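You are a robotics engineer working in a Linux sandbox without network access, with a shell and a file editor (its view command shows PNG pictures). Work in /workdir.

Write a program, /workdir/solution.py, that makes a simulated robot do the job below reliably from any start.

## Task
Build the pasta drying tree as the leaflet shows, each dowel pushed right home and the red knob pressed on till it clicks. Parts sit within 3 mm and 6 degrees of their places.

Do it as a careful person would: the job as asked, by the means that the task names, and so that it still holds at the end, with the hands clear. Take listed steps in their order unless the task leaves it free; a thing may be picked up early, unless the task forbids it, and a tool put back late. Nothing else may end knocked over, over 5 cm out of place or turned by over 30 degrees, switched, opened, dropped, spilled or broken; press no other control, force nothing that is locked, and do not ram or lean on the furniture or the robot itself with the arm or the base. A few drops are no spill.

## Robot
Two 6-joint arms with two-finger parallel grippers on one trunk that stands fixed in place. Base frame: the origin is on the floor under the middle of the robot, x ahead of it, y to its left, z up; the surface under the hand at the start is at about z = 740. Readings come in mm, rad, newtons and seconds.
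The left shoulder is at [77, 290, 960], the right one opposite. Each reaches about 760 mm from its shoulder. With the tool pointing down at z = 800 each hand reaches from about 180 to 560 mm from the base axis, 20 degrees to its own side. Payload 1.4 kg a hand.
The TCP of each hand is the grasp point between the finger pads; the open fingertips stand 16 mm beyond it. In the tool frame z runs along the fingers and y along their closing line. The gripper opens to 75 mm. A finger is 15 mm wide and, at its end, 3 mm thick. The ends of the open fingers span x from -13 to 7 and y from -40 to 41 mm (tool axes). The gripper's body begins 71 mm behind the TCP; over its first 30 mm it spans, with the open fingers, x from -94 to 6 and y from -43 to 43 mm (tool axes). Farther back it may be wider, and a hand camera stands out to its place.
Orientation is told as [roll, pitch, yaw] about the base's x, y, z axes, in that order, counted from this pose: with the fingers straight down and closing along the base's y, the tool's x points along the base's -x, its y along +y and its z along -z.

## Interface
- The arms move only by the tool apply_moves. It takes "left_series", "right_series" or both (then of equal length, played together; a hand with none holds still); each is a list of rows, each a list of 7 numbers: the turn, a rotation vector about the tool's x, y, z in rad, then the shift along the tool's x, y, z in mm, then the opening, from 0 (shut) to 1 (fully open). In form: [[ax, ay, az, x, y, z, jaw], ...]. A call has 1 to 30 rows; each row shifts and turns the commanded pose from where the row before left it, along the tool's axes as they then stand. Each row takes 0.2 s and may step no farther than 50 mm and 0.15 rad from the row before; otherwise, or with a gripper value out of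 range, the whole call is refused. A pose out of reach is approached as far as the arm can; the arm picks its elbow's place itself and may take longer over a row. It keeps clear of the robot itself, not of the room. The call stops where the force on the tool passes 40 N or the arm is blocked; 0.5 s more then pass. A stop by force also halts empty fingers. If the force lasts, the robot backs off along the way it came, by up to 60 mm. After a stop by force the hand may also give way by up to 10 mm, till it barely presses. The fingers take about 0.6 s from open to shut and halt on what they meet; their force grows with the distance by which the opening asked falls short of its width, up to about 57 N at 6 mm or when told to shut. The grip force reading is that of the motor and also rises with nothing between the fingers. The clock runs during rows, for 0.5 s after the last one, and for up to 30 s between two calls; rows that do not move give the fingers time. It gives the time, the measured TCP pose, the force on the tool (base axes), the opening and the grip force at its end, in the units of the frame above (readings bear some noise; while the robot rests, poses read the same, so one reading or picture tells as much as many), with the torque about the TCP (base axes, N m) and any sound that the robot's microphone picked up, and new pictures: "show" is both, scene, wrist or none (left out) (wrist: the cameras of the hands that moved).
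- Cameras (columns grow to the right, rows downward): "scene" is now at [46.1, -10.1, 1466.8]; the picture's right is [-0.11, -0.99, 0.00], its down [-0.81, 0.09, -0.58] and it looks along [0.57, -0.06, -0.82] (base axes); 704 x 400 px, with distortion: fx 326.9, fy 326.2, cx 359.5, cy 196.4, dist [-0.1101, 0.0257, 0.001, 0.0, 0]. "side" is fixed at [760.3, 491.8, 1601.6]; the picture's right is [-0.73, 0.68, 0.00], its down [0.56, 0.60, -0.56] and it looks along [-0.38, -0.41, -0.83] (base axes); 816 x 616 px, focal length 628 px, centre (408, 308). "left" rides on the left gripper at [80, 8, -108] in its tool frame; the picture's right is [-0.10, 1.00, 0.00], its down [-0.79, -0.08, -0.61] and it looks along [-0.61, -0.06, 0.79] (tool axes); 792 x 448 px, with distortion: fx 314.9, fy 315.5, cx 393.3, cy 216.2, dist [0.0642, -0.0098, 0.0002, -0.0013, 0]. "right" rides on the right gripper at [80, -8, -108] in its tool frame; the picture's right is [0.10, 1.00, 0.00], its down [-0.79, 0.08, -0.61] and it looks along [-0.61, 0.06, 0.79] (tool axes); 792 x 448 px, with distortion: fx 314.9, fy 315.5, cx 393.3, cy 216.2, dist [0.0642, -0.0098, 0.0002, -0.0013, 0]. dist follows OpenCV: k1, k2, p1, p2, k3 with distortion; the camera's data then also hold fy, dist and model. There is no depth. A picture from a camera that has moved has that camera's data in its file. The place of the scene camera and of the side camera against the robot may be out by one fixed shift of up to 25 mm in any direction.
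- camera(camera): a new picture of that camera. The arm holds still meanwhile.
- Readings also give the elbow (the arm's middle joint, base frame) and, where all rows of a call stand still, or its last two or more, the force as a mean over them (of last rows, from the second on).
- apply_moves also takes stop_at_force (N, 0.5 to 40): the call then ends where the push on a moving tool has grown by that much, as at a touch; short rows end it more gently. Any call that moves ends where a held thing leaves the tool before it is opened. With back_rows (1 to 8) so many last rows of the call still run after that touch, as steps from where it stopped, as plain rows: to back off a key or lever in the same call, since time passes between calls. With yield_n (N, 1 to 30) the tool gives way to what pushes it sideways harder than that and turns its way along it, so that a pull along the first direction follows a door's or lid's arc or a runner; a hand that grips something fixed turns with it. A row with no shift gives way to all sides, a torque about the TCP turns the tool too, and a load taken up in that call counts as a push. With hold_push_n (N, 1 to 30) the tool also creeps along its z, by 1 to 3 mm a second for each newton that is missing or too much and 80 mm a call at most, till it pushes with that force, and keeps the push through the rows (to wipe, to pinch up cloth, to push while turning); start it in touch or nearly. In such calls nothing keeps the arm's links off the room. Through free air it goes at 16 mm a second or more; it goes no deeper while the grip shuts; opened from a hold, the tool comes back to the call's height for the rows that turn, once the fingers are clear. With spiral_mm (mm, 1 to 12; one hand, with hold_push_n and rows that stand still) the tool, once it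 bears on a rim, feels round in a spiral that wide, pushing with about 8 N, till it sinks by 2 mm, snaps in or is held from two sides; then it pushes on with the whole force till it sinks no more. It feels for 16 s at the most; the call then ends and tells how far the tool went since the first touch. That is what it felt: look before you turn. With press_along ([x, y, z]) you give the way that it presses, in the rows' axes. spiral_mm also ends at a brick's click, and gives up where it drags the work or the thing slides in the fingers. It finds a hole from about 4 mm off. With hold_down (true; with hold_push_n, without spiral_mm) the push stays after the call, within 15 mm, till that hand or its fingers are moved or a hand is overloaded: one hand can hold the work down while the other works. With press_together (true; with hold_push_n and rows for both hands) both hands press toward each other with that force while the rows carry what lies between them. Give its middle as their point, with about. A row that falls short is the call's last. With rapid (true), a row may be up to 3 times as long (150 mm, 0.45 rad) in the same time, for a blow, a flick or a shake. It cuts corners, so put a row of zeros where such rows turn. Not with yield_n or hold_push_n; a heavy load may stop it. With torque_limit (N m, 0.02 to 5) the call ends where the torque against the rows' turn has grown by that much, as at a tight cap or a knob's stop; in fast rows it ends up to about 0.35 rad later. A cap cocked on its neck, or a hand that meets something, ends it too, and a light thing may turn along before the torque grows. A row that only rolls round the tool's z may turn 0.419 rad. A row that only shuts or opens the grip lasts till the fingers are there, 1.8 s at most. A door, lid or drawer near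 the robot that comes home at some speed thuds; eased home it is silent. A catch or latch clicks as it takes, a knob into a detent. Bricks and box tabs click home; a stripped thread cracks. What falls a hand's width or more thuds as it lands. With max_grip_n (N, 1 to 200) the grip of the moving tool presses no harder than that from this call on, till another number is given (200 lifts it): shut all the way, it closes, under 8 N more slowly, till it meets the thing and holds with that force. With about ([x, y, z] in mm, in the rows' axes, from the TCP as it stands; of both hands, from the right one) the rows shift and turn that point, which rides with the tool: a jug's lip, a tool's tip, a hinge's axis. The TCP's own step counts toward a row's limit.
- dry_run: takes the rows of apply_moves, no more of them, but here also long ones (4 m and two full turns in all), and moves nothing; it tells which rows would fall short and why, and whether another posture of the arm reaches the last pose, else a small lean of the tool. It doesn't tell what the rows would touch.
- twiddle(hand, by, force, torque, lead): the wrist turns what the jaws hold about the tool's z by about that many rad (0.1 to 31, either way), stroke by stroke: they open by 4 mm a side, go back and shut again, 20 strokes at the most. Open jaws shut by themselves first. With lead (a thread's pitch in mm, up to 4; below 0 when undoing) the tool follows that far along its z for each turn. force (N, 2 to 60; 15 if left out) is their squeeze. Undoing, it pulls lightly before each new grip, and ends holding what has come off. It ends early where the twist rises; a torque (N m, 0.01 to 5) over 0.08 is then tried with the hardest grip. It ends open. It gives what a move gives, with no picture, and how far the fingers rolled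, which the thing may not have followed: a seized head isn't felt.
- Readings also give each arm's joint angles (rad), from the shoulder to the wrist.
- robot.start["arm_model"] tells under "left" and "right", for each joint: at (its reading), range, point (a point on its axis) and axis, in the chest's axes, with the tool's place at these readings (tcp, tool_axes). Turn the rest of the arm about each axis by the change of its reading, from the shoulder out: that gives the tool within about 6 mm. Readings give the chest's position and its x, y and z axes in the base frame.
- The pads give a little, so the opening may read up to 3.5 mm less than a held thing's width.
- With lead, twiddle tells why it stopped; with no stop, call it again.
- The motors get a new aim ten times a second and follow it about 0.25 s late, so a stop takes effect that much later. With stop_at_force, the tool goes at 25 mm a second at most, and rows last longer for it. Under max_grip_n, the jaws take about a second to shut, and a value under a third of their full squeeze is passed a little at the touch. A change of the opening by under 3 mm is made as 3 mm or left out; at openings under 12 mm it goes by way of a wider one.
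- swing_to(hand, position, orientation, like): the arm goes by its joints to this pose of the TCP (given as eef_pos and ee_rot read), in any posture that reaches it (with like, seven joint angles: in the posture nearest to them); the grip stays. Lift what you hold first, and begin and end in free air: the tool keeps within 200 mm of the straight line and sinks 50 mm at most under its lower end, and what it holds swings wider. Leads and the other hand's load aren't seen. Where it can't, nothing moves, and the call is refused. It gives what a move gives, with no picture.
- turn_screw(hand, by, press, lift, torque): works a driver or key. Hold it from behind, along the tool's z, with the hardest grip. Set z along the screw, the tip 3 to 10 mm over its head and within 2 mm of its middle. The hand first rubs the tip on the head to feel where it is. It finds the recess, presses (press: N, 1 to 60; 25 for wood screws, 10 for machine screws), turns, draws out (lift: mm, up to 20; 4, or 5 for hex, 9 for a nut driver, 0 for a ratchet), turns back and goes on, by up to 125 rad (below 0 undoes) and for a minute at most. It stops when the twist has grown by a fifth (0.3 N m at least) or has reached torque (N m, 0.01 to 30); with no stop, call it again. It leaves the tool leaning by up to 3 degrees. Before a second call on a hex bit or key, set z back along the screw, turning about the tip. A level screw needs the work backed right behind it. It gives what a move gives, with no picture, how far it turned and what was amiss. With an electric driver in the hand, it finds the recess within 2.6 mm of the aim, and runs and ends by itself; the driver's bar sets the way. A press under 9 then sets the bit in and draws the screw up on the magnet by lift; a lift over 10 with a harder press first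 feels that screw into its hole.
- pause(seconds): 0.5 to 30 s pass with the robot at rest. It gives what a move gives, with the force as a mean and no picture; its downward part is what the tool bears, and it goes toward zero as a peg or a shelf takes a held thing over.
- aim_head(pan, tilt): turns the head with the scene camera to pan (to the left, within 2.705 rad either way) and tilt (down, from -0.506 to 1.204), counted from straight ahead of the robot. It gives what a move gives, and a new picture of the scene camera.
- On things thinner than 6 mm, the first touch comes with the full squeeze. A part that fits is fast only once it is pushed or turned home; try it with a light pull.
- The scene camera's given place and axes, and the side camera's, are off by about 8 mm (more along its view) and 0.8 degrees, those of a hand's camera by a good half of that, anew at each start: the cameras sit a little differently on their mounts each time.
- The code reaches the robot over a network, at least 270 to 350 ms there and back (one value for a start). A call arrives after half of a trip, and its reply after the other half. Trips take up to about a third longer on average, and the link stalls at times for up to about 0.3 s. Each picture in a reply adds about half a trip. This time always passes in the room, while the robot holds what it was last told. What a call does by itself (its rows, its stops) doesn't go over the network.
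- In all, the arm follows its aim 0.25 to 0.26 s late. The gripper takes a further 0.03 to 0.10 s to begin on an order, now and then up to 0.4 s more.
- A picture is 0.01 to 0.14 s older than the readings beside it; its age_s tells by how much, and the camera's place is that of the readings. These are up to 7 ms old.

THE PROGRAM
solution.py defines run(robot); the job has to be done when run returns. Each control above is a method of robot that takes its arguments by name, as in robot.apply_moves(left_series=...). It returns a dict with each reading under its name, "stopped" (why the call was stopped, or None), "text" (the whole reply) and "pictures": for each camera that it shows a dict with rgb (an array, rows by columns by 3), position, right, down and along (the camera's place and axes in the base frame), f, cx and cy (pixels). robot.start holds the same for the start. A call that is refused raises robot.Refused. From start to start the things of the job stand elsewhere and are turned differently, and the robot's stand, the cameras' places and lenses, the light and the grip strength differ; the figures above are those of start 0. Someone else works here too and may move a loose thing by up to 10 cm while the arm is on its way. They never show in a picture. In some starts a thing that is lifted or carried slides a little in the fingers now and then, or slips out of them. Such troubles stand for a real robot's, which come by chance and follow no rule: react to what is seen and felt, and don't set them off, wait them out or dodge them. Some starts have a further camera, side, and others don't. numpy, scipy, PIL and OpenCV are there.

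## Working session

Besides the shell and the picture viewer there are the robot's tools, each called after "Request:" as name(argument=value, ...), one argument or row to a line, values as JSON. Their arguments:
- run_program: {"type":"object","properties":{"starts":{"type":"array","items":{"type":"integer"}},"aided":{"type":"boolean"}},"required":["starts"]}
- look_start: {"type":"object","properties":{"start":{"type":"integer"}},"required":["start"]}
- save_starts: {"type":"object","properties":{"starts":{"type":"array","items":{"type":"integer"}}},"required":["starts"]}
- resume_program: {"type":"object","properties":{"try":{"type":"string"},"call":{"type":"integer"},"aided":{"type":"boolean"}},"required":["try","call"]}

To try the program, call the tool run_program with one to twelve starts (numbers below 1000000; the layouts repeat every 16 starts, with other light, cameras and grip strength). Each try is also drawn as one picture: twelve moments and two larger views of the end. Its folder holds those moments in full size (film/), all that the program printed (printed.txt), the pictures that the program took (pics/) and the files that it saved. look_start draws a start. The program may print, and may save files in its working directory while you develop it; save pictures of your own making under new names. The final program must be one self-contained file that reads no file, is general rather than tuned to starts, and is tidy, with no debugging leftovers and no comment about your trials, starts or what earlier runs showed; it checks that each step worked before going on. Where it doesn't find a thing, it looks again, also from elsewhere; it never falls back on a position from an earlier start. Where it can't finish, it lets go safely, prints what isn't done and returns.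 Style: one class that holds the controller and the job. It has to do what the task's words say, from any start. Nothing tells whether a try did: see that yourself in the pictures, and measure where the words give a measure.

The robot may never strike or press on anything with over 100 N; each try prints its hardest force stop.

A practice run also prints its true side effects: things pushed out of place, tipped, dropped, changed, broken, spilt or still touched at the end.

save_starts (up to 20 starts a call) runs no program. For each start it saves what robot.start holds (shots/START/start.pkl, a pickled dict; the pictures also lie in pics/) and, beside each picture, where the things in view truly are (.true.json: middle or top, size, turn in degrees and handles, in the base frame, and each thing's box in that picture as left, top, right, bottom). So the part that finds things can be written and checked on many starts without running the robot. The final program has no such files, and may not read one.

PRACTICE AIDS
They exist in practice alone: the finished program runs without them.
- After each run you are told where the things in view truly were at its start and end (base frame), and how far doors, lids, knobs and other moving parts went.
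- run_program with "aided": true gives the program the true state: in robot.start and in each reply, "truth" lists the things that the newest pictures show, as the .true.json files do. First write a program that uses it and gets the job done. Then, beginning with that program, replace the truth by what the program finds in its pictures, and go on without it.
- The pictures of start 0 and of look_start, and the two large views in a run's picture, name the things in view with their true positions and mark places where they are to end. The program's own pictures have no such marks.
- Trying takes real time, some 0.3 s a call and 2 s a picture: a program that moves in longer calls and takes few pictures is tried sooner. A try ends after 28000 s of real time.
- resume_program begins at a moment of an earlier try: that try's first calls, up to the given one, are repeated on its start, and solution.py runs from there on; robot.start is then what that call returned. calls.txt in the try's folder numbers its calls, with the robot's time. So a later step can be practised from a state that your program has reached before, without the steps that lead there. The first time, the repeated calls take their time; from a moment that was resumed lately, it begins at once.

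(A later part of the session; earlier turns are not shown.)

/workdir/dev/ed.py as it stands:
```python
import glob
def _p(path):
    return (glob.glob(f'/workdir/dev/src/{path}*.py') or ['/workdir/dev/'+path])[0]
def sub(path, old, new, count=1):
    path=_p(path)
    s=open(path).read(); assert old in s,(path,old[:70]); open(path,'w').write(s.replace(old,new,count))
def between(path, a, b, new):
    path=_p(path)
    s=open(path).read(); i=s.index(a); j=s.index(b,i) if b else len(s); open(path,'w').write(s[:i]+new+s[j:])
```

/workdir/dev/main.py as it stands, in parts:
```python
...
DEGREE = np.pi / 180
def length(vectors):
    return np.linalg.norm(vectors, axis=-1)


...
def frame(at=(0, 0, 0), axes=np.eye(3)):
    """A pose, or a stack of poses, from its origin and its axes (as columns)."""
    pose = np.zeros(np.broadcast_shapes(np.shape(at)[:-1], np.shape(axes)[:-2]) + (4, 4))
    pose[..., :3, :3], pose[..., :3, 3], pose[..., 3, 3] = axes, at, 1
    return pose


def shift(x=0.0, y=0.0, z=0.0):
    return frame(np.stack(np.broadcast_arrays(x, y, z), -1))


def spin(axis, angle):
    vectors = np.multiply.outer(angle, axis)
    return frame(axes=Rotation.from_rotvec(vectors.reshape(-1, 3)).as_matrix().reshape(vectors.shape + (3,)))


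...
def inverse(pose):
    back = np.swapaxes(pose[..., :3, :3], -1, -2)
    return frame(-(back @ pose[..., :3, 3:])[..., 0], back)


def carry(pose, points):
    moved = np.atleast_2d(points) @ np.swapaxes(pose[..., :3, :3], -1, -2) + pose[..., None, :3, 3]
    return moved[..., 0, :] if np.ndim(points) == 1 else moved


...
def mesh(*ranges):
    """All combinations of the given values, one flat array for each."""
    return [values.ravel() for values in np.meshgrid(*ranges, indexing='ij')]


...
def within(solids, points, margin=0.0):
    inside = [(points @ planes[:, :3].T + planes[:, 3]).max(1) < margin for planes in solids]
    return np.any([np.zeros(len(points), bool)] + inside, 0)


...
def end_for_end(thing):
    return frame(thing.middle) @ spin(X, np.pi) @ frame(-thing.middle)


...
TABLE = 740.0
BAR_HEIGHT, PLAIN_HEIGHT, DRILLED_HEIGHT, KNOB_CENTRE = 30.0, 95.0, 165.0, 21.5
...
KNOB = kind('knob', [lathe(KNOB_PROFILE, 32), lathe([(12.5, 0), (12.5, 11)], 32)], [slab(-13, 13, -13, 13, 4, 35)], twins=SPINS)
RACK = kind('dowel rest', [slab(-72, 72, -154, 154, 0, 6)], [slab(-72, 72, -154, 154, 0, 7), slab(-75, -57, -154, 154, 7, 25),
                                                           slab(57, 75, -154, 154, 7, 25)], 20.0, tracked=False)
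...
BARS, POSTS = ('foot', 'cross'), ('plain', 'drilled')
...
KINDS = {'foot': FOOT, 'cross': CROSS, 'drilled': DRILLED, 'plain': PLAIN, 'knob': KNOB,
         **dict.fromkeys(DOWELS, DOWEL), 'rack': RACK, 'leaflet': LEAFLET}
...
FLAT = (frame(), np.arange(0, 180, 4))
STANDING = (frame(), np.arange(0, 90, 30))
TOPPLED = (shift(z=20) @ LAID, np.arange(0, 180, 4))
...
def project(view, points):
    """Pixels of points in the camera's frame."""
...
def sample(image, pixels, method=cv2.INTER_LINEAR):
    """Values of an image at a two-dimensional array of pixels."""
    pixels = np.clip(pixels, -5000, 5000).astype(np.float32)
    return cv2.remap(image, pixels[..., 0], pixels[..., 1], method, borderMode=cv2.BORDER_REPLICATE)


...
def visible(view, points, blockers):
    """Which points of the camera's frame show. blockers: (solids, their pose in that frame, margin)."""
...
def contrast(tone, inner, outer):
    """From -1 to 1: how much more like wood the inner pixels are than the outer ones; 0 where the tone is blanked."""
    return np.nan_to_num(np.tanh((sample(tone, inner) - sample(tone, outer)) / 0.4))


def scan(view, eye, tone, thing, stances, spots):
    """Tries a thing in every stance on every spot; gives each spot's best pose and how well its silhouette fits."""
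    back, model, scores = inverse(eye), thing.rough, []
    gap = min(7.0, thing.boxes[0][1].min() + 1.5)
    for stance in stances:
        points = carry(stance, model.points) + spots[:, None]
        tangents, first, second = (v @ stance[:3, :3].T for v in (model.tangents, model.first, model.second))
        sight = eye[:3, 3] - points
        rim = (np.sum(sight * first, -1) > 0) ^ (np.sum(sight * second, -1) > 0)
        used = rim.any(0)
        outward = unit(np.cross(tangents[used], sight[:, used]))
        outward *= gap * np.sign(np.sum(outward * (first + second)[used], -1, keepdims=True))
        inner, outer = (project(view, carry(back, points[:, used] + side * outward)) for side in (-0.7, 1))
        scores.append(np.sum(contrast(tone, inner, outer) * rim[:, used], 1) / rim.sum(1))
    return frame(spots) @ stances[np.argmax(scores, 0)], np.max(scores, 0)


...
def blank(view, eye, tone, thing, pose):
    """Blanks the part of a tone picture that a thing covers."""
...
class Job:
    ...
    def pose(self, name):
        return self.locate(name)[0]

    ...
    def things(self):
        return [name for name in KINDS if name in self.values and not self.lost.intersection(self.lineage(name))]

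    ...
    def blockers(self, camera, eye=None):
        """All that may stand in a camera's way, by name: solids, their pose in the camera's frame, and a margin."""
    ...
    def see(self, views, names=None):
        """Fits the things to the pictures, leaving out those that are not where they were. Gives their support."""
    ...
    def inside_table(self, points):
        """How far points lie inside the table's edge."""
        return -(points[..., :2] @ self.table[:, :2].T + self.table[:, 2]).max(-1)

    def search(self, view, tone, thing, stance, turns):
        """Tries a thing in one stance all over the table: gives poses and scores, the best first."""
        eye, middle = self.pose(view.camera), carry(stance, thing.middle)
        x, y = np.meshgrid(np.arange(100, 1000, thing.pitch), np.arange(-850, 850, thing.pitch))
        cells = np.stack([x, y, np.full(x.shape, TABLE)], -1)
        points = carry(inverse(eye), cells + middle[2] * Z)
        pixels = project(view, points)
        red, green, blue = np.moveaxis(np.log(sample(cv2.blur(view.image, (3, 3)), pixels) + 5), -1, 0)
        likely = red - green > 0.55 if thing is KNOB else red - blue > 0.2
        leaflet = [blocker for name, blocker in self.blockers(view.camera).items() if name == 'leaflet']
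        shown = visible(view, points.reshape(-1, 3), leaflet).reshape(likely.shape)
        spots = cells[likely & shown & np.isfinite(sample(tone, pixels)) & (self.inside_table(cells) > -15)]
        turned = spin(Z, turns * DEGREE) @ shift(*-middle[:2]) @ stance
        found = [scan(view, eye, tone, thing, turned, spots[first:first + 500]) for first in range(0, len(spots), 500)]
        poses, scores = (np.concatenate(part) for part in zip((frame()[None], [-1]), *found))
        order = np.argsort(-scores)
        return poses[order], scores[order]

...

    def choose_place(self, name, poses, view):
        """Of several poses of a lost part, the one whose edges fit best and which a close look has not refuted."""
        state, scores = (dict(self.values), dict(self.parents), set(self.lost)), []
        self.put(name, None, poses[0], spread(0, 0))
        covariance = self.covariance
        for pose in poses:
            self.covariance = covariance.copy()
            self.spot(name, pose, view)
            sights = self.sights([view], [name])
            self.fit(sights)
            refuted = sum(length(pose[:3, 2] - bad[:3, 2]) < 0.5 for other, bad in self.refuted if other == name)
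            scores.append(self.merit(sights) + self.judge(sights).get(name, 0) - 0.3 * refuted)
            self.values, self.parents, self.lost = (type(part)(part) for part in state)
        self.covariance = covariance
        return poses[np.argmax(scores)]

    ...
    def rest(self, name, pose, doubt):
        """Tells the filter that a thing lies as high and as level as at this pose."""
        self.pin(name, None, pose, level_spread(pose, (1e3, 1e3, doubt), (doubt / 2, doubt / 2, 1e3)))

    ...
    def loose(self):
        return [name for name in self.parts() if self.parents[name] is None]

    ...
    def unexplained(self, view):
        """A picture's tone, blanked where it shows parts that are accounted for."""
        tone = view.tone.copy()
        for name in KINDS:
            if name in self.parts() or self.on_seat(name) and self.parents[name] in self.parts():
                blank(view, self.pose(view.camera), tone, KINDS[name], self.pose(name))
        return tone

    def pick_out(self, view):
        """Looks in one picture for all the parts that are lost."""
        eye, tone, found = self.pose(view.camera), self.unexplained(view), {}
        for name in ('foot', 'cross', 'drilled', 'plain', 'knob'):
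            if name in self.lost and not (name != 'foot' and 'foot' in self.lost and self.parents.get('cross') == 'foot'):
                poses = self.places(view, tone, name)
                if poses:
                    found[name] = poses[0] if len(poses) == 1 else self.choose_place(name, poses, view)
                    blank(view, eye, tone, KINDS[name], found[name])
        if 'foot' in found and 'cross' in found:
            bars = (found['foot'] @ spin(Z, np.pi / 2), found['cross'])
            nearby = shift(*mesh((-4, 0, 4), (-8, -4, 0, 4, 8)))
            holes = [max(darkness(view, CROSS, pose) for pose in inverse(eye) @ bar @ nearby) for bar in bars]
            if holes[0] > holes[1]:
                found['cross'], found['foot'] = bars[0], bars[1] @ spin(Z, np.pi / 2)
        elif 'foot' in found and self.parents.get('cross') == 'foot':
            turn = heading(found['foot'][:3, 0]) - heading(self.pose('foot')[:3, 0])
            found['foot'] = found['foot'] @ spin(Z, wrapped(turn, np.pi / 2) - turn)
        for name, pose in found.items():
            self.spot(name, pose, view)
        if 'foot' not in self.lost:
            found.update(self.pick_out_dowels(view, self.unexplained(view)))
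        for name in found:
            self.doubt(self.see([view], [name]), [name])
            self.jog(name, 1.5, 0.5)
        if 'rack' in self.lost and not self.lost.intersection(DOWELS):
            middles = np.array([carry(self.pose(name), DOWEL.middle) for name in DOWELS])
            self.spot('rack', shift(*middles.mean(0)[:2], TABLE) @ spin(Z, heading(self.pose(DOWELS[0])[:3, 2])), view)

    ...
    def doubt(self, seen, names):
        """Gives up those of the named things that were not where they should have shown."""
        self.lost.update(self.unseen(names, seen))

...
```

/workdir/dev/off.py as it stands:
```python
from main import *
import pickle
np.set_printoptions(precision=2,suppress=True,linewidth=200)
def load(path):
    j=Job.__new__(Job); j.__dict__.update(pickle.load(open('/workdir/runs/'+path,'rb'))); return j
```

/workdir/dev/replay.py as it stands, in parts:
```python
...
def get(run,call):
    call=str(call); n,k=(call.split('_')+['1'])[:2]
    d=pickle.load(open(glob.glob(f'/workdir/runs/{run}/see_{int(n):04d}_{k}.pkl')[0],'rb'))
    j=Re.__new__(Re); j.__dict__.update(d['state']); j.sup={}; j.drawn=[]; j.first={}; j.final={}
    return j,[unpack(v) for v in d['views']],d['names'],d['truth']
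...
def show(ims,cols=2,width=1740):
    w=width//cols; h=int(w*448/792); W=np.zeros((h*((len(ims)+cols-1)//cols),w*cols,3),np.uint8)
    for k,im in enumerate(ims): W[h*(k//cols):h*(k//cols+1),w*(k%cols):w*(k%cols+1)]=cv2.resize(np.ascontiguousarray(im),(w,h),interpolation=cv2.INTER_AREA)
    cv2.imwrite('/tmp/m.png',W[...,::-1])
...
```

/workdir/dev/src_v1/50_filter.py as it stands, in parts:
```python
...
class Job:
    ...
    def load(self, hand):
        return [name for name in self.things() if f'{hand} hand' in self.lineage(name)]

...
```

View /tmp/m.png

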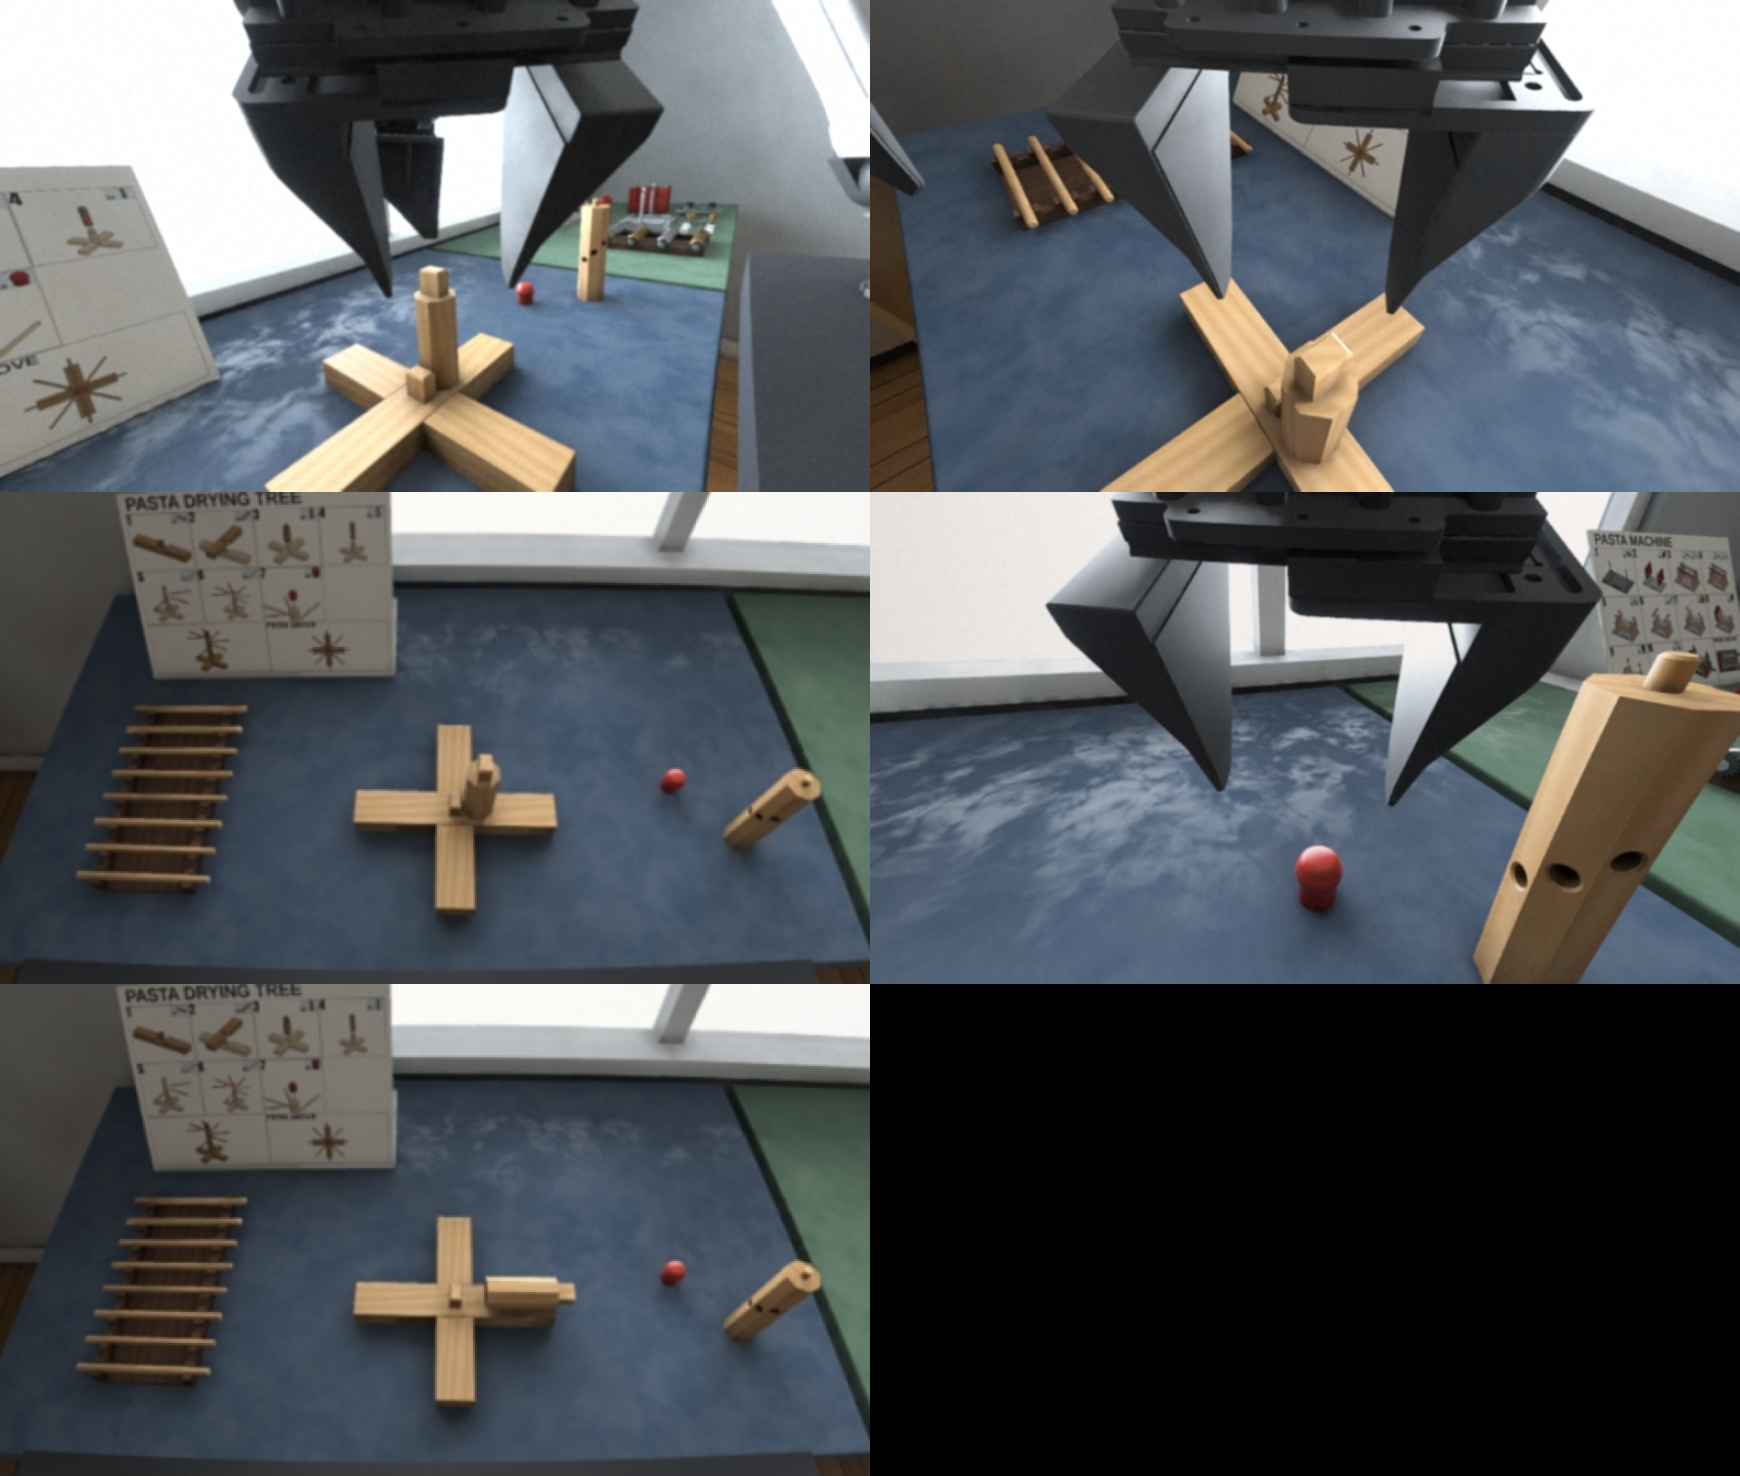

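```bash
cd /workdir/dev; cp -r src src_v6a; python3 - <<'E'
from ed import *
sub('40','''def scan(view, eye, tone, thing, stances, spots):
    """Tries a thing in every stance on every spot; gives each spot's best pose and how well its silhouette fits."""''',
'''def relief(view, tone, inner, outer):
    """Like contrast, but for wood that lies on wood: where the outer pixels are blanked, any change of shade counts."""
    inside, outside = (np.log(sample(view.image, pixels) + 15) for pixels in (inner, outer))
    shade = np.tanh(length(inside - outside) / 0.4) * np.sign(inside[..., 0] - inside[..., 2] - 0.2)
    return np.where(np.isnan(sample(tone, outer)), 0.8 * shade, contrast(tone, inner, outer))


def scan(view, eye, rate, thing, stances, spots):
    """Tries a thing in every stance on every spot; gives each spot's best pose and how its silhouette is rated."""''')
sub('40','np.sum(contrast(tone, inner, outer) * rim','np.sum(rate(inner, outer) * rim')
between('55','    def search(','    def choose_place','''    def search(self, view, tone, thing, stance, turns, fallen=False):
        """Tries a thing in one stance all over the table, a fallen one also on the bars: gives poses and scores, the best first."""
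        eye, middle = self.pose(view.camera), carry(stance, thing.middle)
        x, y = mesh(np.arange(100, 1000, thing.pitch), np.arange(-850, 850, thing.pitch))
        cells = np.c_[x, y, np.full(len(x), TABLE)]
        on_bars = [within(KINDS[name].rough.solids, carry(inverse(self.pose(name)), cells + 15 * Z))
                   for name in BARS if fallen and name in self.things()]
        cells[:, 2] += BAR_HEIGHT * np.any(on_bars, 0)
        points = carry(inverse(eye), cells + middle[2] * Z)
        pixels = project(view, points).reshape(len(np.unique(x)), -1, 2)
        red, green, blue = np.log(sample(cv2.blur(view.image, (3, 3)), pixels) + 5).reshape(-1, 3).T
        likely = red - green > 0.55 if thing is KNOB else red - blue > 0.2
        free = np.isfinite(sample(tone, pixels)).ravel() | (cells[:, 2] > TABLE)
        leaflet = [blocker for name, blocker in self.blockers(view.camera).items() if name == 'leaflet']
        spots = cells[likely & free & visible(view, points, leaflet) & (self.inside_table(cells) > -15)]
        rate = partial(relief, view, tone) if fallen else partial(contrast, tone)
        turned = spin(Z, turns * DEGREE) @ shift(*-middle[:2]) @ stance
        found = [scan(view, eye, rate, thing, turned, spots[first:first + 500]) for first in range(0, len(spots), 500)]
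        poses, scores = (np.concatenate(part) for part in zip((frame()[None], [-1]), *found))
        order = np.argsort(-scores)
        return poses[order], scores[order]

    def places(self, view, tone, name):
        """Where a picture most likely shows a lost part, for each way in which it may rest. A post may have fallen over."""
        thing, found, fallen = KINDS[name], [], name in self.dropped
        least = 0.3 if name in self.parents.values() or fallen else 0.5
        for stance in [FLAT] if name in BARS else [STANDING, TOPPLED] if name in POSTS else [STANDING]:
            poses, scores = self.search(view, tone, thing, *stance, fallen)
            if scores[0] > least and (fallen or not found):
                found += [poses[0]] + ([poses[0] @ end_for_end(thing)] if stance is TOPPLED else [])
        return found

''')
E
cat src/[1-8]*.py > main.py
cat > droptest.py <<'E'
"""droptest.py RUNGLOB : redoes the head's search for dropped parts on every saved survey picture"""
from replay import *
TRUE = {'pegged foot bar': 'foot', 'cross bar': 'cross', 'plain post': 'plain', 'drilled post': 'drilled', 'top knob': 'knob'}
import os
class T(Re):
    def search(s,view,tone,thing,stance,turns,fallen=False):
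        p,sc=super().search(view,tone,thing,stance,turns,fallen)
        if VERB: print('     cand',carry(p[0],thing.middle).round(),p[0][:3,2].round(1),round(sc[0],2))
        return p,sc
VERB='-v' in sys.argv
done=set()
for a in [a for a in sys.argv[1:] if a!='-v']:
  for f in sorted(glob.glob(f'/workdir/runs/{a}/see_*_1.pkl')):
    d=pickle.load(open(f,'rb')); st=d['state']
    lost=[n for n in st['dropped'] if n in st['lost'] and n in TRUE.values()]
    if d['views'][0]['camera']!='scene' or not lost or not d['truth']: continue
    run=f.split('/')[-2]; key=(run,lost[0],str([t['centre'] for t in d['truth'] if TRUE.get(t['name'])==lost[0]]))
    if key in done: continue
    done.add(key)
    j,views,names,truth=get(run,int(f[-10:-6])); j.__class__=T; j.refuted=[]
    v=views[0]; t0=time.time(); j.doubt(j.see([v]),j.loose()); j.pick_out(v)
    for n in lost:
        t=[t for t in truth if TRUE.get(t['name'])==n]
        ft=[t for t in truth if TRUE.get(t['name'])=='drilled'][:1]
        mine=carry(j.pose(n),KINDS[n].middle) if n not in j.lost else None
        err=length((mine-t[0]['centre'])[:2]) if t and mine is not None else -1
        print('OK ' if 0<=err<35 else 'BAD',run,f[-10:-6],n,None if mine is None else mine.round(),j.pose(n)[:3,2].round(2),[(x['centre'],x['tilt']) for x in t],f'sup {j.sup.get(n,-1):.2f} {time.time()-t0:.0f}s',flush=True)
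E
python3 droptest.py -v 041_start1 040_start2
```

```text
     cand [ 442. -378.  760.] [0. 0. 1.] 0.89
OK  041_start1 0033 knob [ 441. -377.  760.] [ 0. -0.  1.] [([438.0, -382.0, 758.0], 0)] sup 0.91 1s
     cand [475.  83. 755.] [0. 0. 1.] 0.83
OK  041_start1 0057 foot [471.  81. 755.] [-0.  0.  1.] [([468.0, 75.0, 768.0], 0)] sup 0.91 2s
     cand [ 475. -225.  755.] [0. 0. 1.] 0.86
OK  041_start1 0109 cross [ 472. -222.  755.] [-0. -0.  1.] [([468.0, -222.0, 755.0], 0)] sup 0.83 2s
     cand [391. -84. 821.] [0. 0. 1.] 0.71
     cand [404. -84. 790.] [-0.9  0.4  0. ] 0.67
OK  041_start1 0179 plain [399. -86. 817.] [0.   0.03 1.  ] [([394.0, -84.0, 830.0], 0)] sup 0.83 3s
     cand [461. 322. 791.] [0. 0. 1.] 0.49
     cand [ 391. -147.  790.] [-0.  1.  0.] 0.6
OK  041_start1 0192 plain [ 395. -146.  791.] [-0.01 -1.   -0.01] [([392.0, -155.0, 790.0], 90)] sup 0.96 3s
     cand [334.  18. 791.] [0. 0. 1.] 0.72
     cand [309. -39. 790.] [-1.   0.1  0. ] 0.54
OK  040_start2 0121 plain [330.  17. 791.] [ 0. -0.  1.] [([332.0, 18.0, 800.0], 0)] sup 0.95 3s
     cand [ 379. -115.  852.] [0. 0. 1.] 0.78
     cand [417. -58. 790.] [-1.   0.1  0. ] 0.64
OK  040_start2 0184 drilled [ 385. -117.  852.] [ 0. -0.  1.] [([385.0, -117.0, 859.0], 0)] sup 0.72 3s
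     cand [ 379. -115.  852.] [0. 0. 1.] 0.76
     cand [ 436. -134.  760.] [-1.   0.3  0. ] 0.58
OK  040_start2 0195 drilled [ 386. -117.  853.] [-0. -0.  1.] [([386.0, -117.0, 858.0], 0)] sup 0.63 3s
     cand [ 379. -115.  852.] [0. 0. 1.] 0.76
     cand [417. -58. 790.] [-1.   0.1  0. ] 0.62
OK  040_start2 0239 drilled [ 386. -117.  853.] [-0. -0.  1.] [([386.0, -117.0, 859.0], 0)] sup 0.60 3s
```

```bash
cd /workdir/dev; export OMP_NUM_THREADS=1 OPENBLAS_NUM_THREADS=1; (python3 droptest.py '040_*' > /tmp/d1.txt 2>&1 &  python3 droptest.py '041_*' '037_*' > /tmp/d2.txt 2>&1; wait); cat /tmp/d1.txt /tmp/d2.txt | grep -c OK; cat /tmp/d1.txt /tmp/d2.txt | grep -v '^OK'; cat /tmp/d1.txt /tmp/d2.txt | grep '^OK' | grep -v ', 0)\]' | cut -c1-160
```

```text
58
BAD 040_start11 0086 plain [334. 411. 761.] [-0.28 -0.96 -0.04] [([408.0, -253.0, 760.0], 90)] sup 0.63 3s
BAD 040_start111 0242 drilled [373. -45. 849.] [-0.02  0.03  1.  ] [([224.0, -135.0, 819.0], 43)] sup 0.71 3s
BAD 040_start111 0260 drilled [ 259. -136.  761.] [ 0.92  0.39 -0.05] [([224.0, -136.0, 819.0], 44)] sup 0.78 3s
BAD 040_start12 0174 plain [331. 397. 785.] [-0.23  0.23  0.95] [([212.0, -68.0, 760.0], 90)] sup 0.84 3s
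BAD 040_start7 0183 drilled [328. -53. 823.] [0.96 0.02 0.29] [([-485.0, -383.0, 20.0], 90)] sup 0.82 2s
BAD 040_start8 0144 plain None [1.   0.08 0.  ] [([287.0, -137.0, 760.0], 90)] sup -1.00 2s
Traceback (most recent call last):
  File "/workdir/dev/droptest.py", line 15, in <module>
    lost=[n for n in st['dropped'] if n in st['lost'] and n in TRUE.values()]
                     ~~^^^^^^^^^^^
KeyError: 'dropped'
OK  040_start1 0096 plain [ 302. -223.  760.] [-1.   -0.03 -0.  ] [([291.0, -222.0, 760.0], 90)] sup 0.88 3s
OK  040_start10 0124 plain [338. 125. 760.] [-0.87 -0.5  -0.  ] [([334.0, 118.0, 760.0], 90)] sup 1.00 3s
OK  040_start10 0197 drilled [ 508. -188.  760.] [ 0.98 -0.22  0.  ] [([515.0, -194.0, 760.0], 90)] sup 0.84 3s
OK  040_start111 0046 plain [ 419. -198.  760.] [ 0.11 -0.99  0.  ] [([417.0, -209.0, 760.0], 90)] sup 0.67 3s
OK  040_start111 0278 drilled [ 257. -134.  773.] [0.91 0.42 0.01] [([225.0, -137.0, 819.0], 44)] sup 0.80 3s
OK  040_start13 0032 drilled [ 484. -193.  760.] [ 0.66 -0.75 -0.  ] [([484.0, -201.0, 760.0], 90)] sup 0.98 3s
OK  040_start13 0174 plain [ 282. -204.  760.] [-1.  -0.1  0. ] [([269.0, -208.0, 760.0], 90)] sup 0.90 3s
OK  040_start13 0204 plain [ 315. -342.  760.] [-0.47 -0.88 -0.  ] [([303.0, -356.0, 760.0], 90)] sup 0.92 3s
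OK  040_start6 0122 plain [ 495. -133.  772.] [-0.29  0.96 -0.02] [([483.0, -118.0, 790.0], 90)] sup 0.97 2s
OK  040_start7 0032 plain [343. -22. 760.] [ 0.74 -0.67  0.  ] [([344.0, -24.0, 760.0], 90)] sup 0.93 3s
OK  040_start8 0129 plain [266. -51. 759.] [1.   0.09 0.  ] [([281.0, -43.0, 760.0], 90)] sup 0.98 3s
OK  041_start0 0030 knob [ 300. -469.  759.] [0. 0. 1.] [([312.0, -478.0, 755.0], 84)] sup 0.64 1s
OK  041_start1 0192 plain [ 395. -146.  791.] [-0.01 -1.   -0.01] [([392.0, -155.0, 790.0], 90)] sup 0.96 3s
OK  041_start10 0032 knob [ 467. -359.  759.] [-0.  0.  1.] [([484.0, -377.0, 755.0], 84)] sup 0.72 2s
OK  041_start11 0030 knob [ 508. -398.  760.] [ 0. -0.  1.] [([513.0, -397.0, 755.0], 84)] sup 0.92 1s
OK  041_start11 0159 cross [ 311. -171.  768.] [-0.04 -0.1   0.99] [([318.0, -170.0, 772.0], 7)] sup 0.98 2s
OK  041_start12 0032 knob [ 355. -403.  759.] [0. 0. 1.] [([349.0, -414.0, 755.0], 84)] sup 0.70 1s
OK  041_start13 0031 knob [ 449. -187.  759.] [-0. -0.  1.] [([453.0, -189.0, 755.0], 84)] sup 0.70 1s
OK  041_start13 0200 cross [320.  23. 740.] [-0.33 -0.04  0.94] [([303.0, 15.0, 773.0], 8)] sup 0.89 1s
OK  041_start2 0032 knob [ 386. -178.  759.] [-0.  0.  1.] [([384.0, -180.0, 755.0], 84)] sup 0.69 1s
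OK  041_start3 0032 knob [ 595. -152.  759.] [-0. -0.  1.] [([607.0, -156.0, 759.0], 180)] sup 0.83 1s
OK  041_start5 0031 knob [ 359. -354.  760.] [0. 0. 1.] [([356.0, -357.0, 755.0], 84)] sup 0.72 1s
OK  041_start7 0283 knob [ 472. -151.  759.] [-0.  0.  1.] [([470.0, -140.0, 755.0], 84)] sup 0.60 1s
OK  041_start8 0032 knob [ 314. -321.  760.] [0. 0. 1.] [([322.0, -316.0, 756.0], 113)] sup 0.93 1s
```

```bash
cd /workdir/dev; export OMP_NUM_THREADS=1 OPENBLAS_NUM_THREADS=1; python3 droptest.py -v 040_start11 040_start111 040_start12 040_start8 | cut -c1-150; cat > t5.py <<'E'
from replay import *
ims=[]
for run,c in (('040_start11','86'),('040_start111','242'),('040_start12','174'),('040_start8','144')):
    j,views,names,truth=get(run,c)
    for v in views:
        im=np.clip(v.image,0,255).astype(np.uint8)
        ims.append(im[60:330,130:610] if v.camera=='scene' else im[::-1,::-1])
show(ims)
E
python3 t5.py
```

```text
     cand [562. -90. 822.] [0. 0. 1.] 0.88
     cand [626. -96. 760.] [-1.   0.1  0. ] 0.85
OK  040_start11 0035 drilled [558. -89. 823.] [ 0. -0.  1.] [([567.0, -90.0, 829.0], 0)] sup 0.90 3s
     cand [309. 379. 791.] [0. 0. 1.] 0.51
     cand [328. 417. 760.] [0.3 1.  0. ] 0.65
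BAD 040_start11 0086 plain [334. 411. 761.] [-0.28 -0.96 -0.04] [([408.0, -253.0, 760.0], 90)] sup 0.63 3s
     cand [246. 480. 791.] [0. 0. 1.] 0.47
     cand [ 423. -198.  760.] [-0.1  1.   0. ] 0.72
OK  040_start111 0046 plain [ 419. -198.  760.] [ 0.11 -0.99  0.  ] [([417.0, -209.0, 760.0], 90)] sup 0.67 3s
     cand [372. -46. 852.] [0. 0. 1.] 0.52
     cand [ 258. -134.  760.] [0.9 0.5 0. ] 0.68
BAD 040_start111 0242 drilled [373. -45. 849.] [-0.02  0.03  1.  ] [([224.0, -135.0, 819.0], 43)] sup 0.71 3s
     cand [372. -46. 852.] [0. 0. 1.] 0.53
     cand [ 258. -141.  760.] [0.9 0.3 0. ] 0.67
BAD 040_start111 0260 drilled [ 259. -136.  761.] [ 0.92  0.39 -0.05] [([224.0, -136.0, 819.0], 44)] sup 0.78 3s
     cand [372. -46. 852.] [0. 0. 1.] 0.53
     cand [ 258. -141.  760.] [0.9 0.5 0. ] 0.67
OK  040_start111 0278 drilled [ 257. -134.  773.] [0.91 0.42 0.01] [([225.0, -137.0, 819.0], 44)] sup 0.80 3s
     cand [ 347. -153.  822.] [0. 0. 1.] 0.79
     cand [ 410. -179.  760.] [-0.9  0.4  0. ] 0.57
OK  040_start12 0032 drilled [ 346. -150.  822.] [-0. -0.  1.] [([340.0, -152.0, 829.0], 0)] sup 0.97 3s
     cand [334. 379. 791.] [0. 0. 1.] 0.45
     cand [220. -58. 760.] [0.2 1.  0. ] 0.59
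BAD 040_start12 0174 plain [331. 397. 785.] [-0.23  0.23  0.95] [([212.0, -68.0, 760.0], 90)] sup 0.84 3s
     cand [239. -52. 791.] [0. 0. 1.] 0.73
     cand [277. -52. 760.] [1.  0.1 0. ] 0.86
OK  040_start8 0129 plain [266. -51. 759.] [1.   0.09 0.  ] [([281.0, -43.0, 760.0], 90)] sup 0.98 3s
     cand [ 417. -100.  755.] [0. 0. 1.] 0.68
BAD 040_start8 0144 plain None [1.   0.08 0.  ] [([287.0, -137.0, 760.0], 90)] sup -1.00 2s
```

View /tmp/m.png

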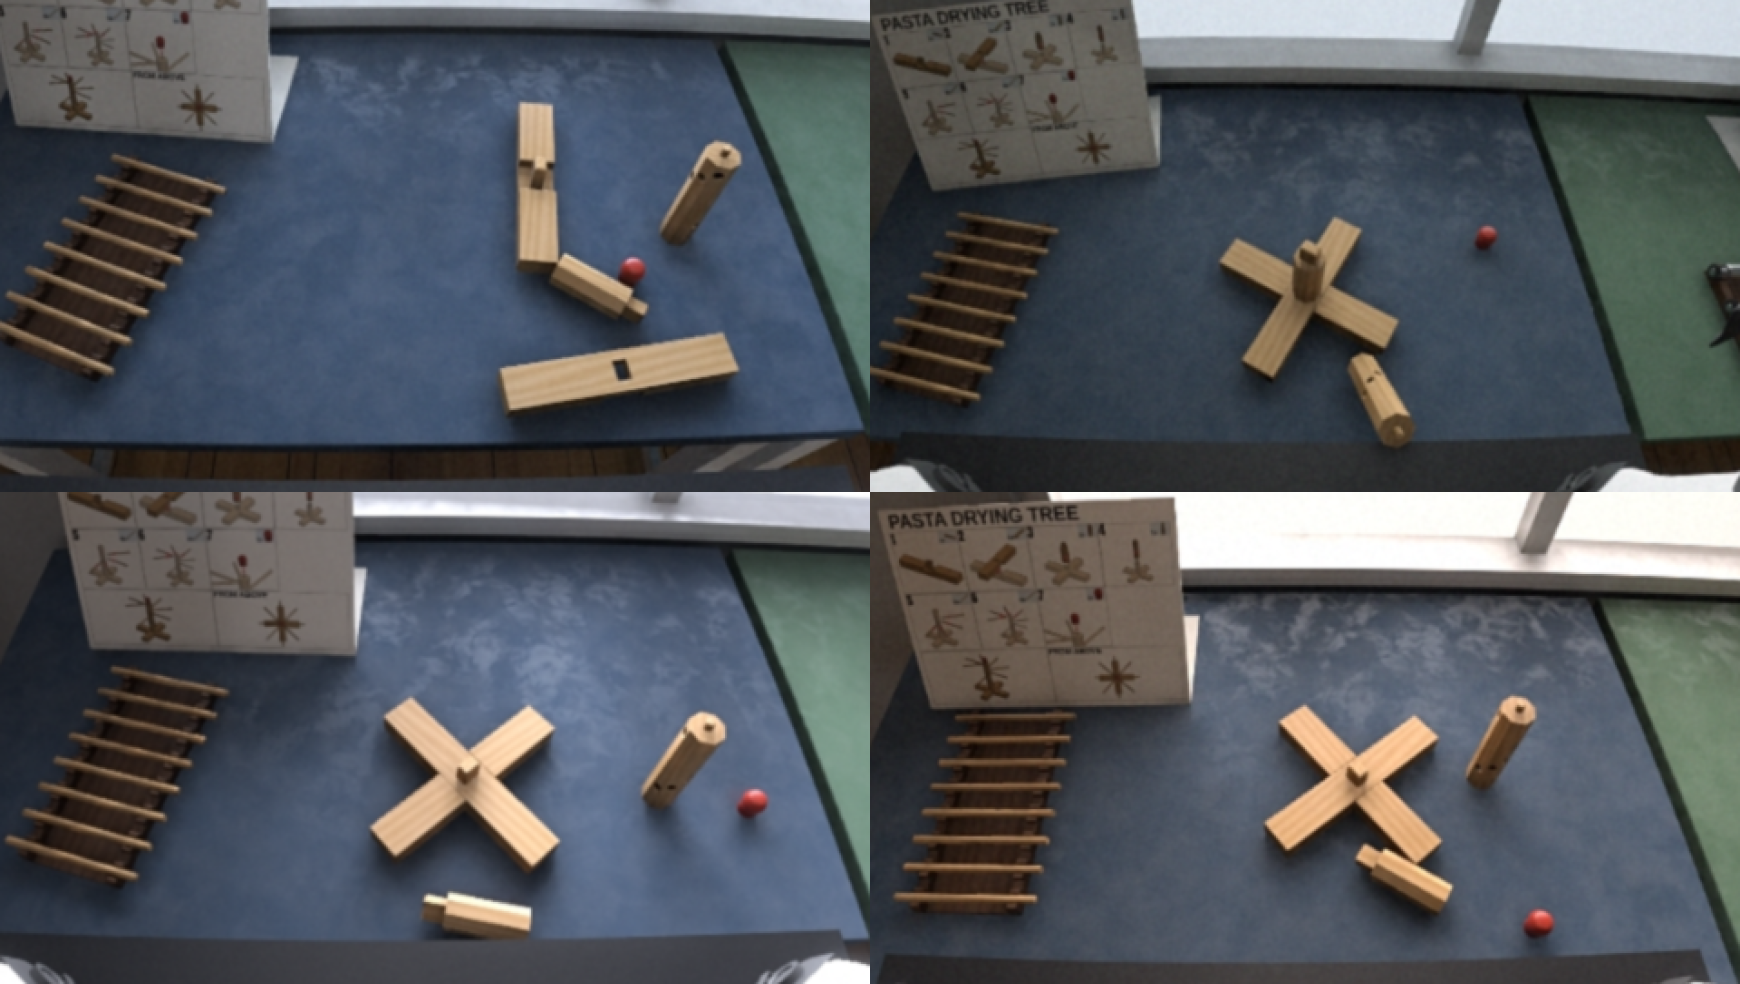

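```bash
cd /workdir/dev; export OMP_NUM_THREADS=1 OPENBLAS_NUM_THREADS=1; python3 - <<'E'
from ed import *
between('55','    def search(','    def places','''    def search(self, view, tone, thing, stance, turns, fallen=False):
        """Tries a thing in one stance all over the table, a fallen one also on the bars: gives poses and scores, the best first."""
        eye, middle = self.pose(view.camera), carry(stance, thing.middle)
        x, y = np.meshgrid(np.arange(100, 1000, thing.pitch), np.arange(-850, 850, thing.pitch))
        cells = np.stack([x, y, np.full(x.shape, TABLE)], -1)
        for name in [name for name in BARS if fallen and name in self.things()]:
            apart = np.abs(carry(inverse(self.pose(name)), cells))[..., :2]
            cells[np.all(apart < KINDS[name].boxes[0][1][:2], -1) & (length(apart) > 26), 2] = TABLE + BAR_HEIGHT
        points = carry(inverse(eye), cells + middle[2] * Z)
        pixels = project(view, points)
        red, green, blue = np.moveaxis(np.log(sample(cv2.blur(view.image, (3, 3)), pixels) + 5), -1, 0)
        likely = red - green > 0.55 if thing is KNOB else red - blue > 0.2
        fixed = [blocker for name, blocker in self.blockers(view.camera).items() if name == 'leaflet']
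        shown = visible(view, points.reshape(-1, 3), fixed).reshape(likely.shape)
        free = np.isfinite(sample(tone, pixels)) | (cells[..., 2] > TABLE)
        spots = cells[likely & shown & free & (self.inside_table(cells) > -15)]
        rate = partial(relief, view, tone) if fallen else partial(contrast, tone)
        turned = spin(Z, turns * DEGREE) @ shift(*-middle[:2]) @ stance
        found = [scan(view, eye, rate, thing, turned, spots[first:first + 500]) for first in range(0, len(spots), 500)]
        poses, scores = (np.concatenate(part) for part in zip((frame()[None], [-1]), *found))
        order = np.argsort(-scores)
        return poses[order], scores[order]

'''.replace('fixed','leaflet'))
sub('55','''        eye, tone, found = self.pose(view.camera), self.unexplained(view), {}
''','''        eye, tone, found = self.pose(view.camera), self.unexplained(view), {}
        if 'rack' not in self.lost:
            blank(view, eye, tone, RACK, self.pose('rack'))
''')
E
cat src/[1-8]*.py > main.py; sed -i "s/for n in st\['dropped'\]/for n in st.get('dropped',())/" droptest.py
python3 droptest.py -v 040_start11 040_start111 040_start12 041_start1 040_start2| cut -c1-150; cat > t5.py <<'E'
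from replay import *
j,views,names,truth=get('040_start11','86'); v=views[0]
print(j.lost); j.doubt(j.see([v]),j.loose()); print(j.lost)
t=j.unexplained(v); im=np.clip(v.image,0,255).astype(np.uint8); im[np.isnan(t)]//=3
show([im[60:330,130:610]],1,1000)
E
python3 t5.py
```

```text
     cand [562. -90. 822.] [0. 0. 1.] 0.88
     cand [626. -96. 760.] [-1.   0.1  0. ] 0.85
OK  040_start11 0035 drilled [558. -89. 823.] [ 0. -0.  1.] [([567.0, -90.0, 829.0], 0)] sup 0.90 2s
     cand [ 455. -172.  821.] [0. 0. 1.] 0.42
     cand [ 410. -242.  760.] [0.4 0.9 0. ] 0.56
OK  040_start11 0086 plain [ 406. -244.  759.] [-0.51 -0.86 -0.08] [([408.0, -253.0, 760.0], 90)] sup 1.00 2s
     cand [455. -20. 821.] [0. 0. 1.] 0.43
     cand [ 423. -198.  760.] [-0.1  1.   0. ] 0.72
OK  040_start111 0046 plain [ 419. -198.  760.] [ 0.11 -0.99  0.  ] [([417.0, -209.0, 760.0], 90)] sup 0.67 2s
     cand [372. -46. 852.] [0. 0. 1.] 0.52
     cand [ 258. -134.  760.] [0.9 0.5 0. ] 0.68
BAD 040_start111 0242 drilled [373. -45. 849.] [-0.02  0.03  1.  ] [([224.0, -135.0, 819.0], 43)] sup 0.71 2s
     cand [372. -46. 852.] [0. 0. 1.] 0.53
     cand [ 258. -141.  760.] [0.9 0.3 0. ] 0.67
BAD 040_start111 0260 drilled [ 259. -136.  761.] [ 0.92  0.39 -0.05] [([224.0, -136.0, 819.0], 44)] sup 0.78 2s
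     cand [372. -46. 852.] [0. 0. 1.] 0.53
     cand [ 258. -141.  760.] [0.9 0.5 0. ] 0.67
OK  040_start111 0278 drilled [ 257. -134.  773.] [0.91 0.42 0.01] [([225.0, -137.0, 819.0], 44)] sup 0.80 2s
     cand [ 347. -153.  822.] [0. 0. 1.] 0.79
     cand [ 410. -179.  760.] [-0.9  0.4  0. ] 0.57
OK  040_start12 0032 drilled [ 346. -150.  822.] [-0. -0.  1.] [([340.0, -152.0, 829.0], 0)] sup 0.97 2s
     cand [366. -77. 821.] [0. 0. 1.] 0.44
     cand [220. -58. 760.] [0.2 1.  0. ] 0.59
OK  040_start12 0174 plain [221. -59. 757.] [-0.21 -0.98  0.02] [([212.0, -68.0, 760.0], 90)] sup 0.78 2s
     cand [ 442. -378.  760.] [0. 0. 1.] 0.89
OK  041_start1 0033 knob [ 441. -377.  760.] [ 0. -0.  1.] [([438.0, -382.0, 758.0], 0)] sup 0.91 1s
     cand [475.  83. 755.] [0. 0. 1.] 0.83
OK  041_start1 0057 foot [471.  81. 755.] [-0.  0.  1.] [([468.0, 75.0, 768.0], 0)] sup 0.91 1s
     cand [ 475. -225.  755.] [0. 0. 1.] 0.86
OK  041_start1 0109 cross [ 472. -222.  755.] [-0. -0.  1.] [([468.0, -222.0, 755.0], 0)] sup 0.83 1s
     cand [391. -84. 821.] [0. 0. 1.] 0.71
     cand [404. -84. 790.] [-0.9  0.4  0. ] 0.67
OK  041_start1 0179 plain [399. -86. 817.] [0.   0.03 1.  ] [([394.0, -84.0, 830.0], 0)] sup 0.83 2s
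     cand [347. -58. 821.] [0. 0. 1.] 0.49
     cand [ 391. -147.  790.] [-0.  1.  0.] 0.6
OK  041_start1 0192 plain [ 395. -146.  791.] [-0.01 -1.   -0.01] [([392.0, -155.0, 790.0], 90)] sup 0.96 2s
     cand [334.  18. 791.] [0. 0. 1.] 0.72
     cand [309. -39. 790.] [-1.   0.1  0. ] 0.54
OK  040_start2 0121 plain [330.  17. 791.] [ 0. -0.  1.] [([332.0, 18.0, 800.0], 0)] sup 0.95 2s
     cand [ 379. -115.  852.] [0. 0. 1.] 0.78
     cand [347. -46. 790.] [-1.   0.1  0. ] 0.58
OK  040_start2 0184 drilled [ 385. -117.  852.] [ 0. -0.  1.] [([385.0, -117.0, 859.0], 0)] sup 0.71 2s
     cand [ 379. -115.  852.] [0. 0. 1.] 0.76
     cand [ 436. -134.  760.] [-1.   0.3  0. ] 0.58
OK  040_start2 0195 drilled [ 386. -117.  853.] [-0. -0.  1.] [([386.0, -117.0, 858.0], 0)] sup 0.63 2s
     cand [ 379. -115.  852.] [0. 0. 1.] 0.76
     cand [423. -58. 790.] [-1.   0.1  0. ] 0.6
OK  040_start2 0239 drilled [ 386. -117.  853.] [-0. -0.  1.] [([386.0, -117.0, 859.0], 0)] sup 0.60 2s
{'plain'}
{'plain'}
```

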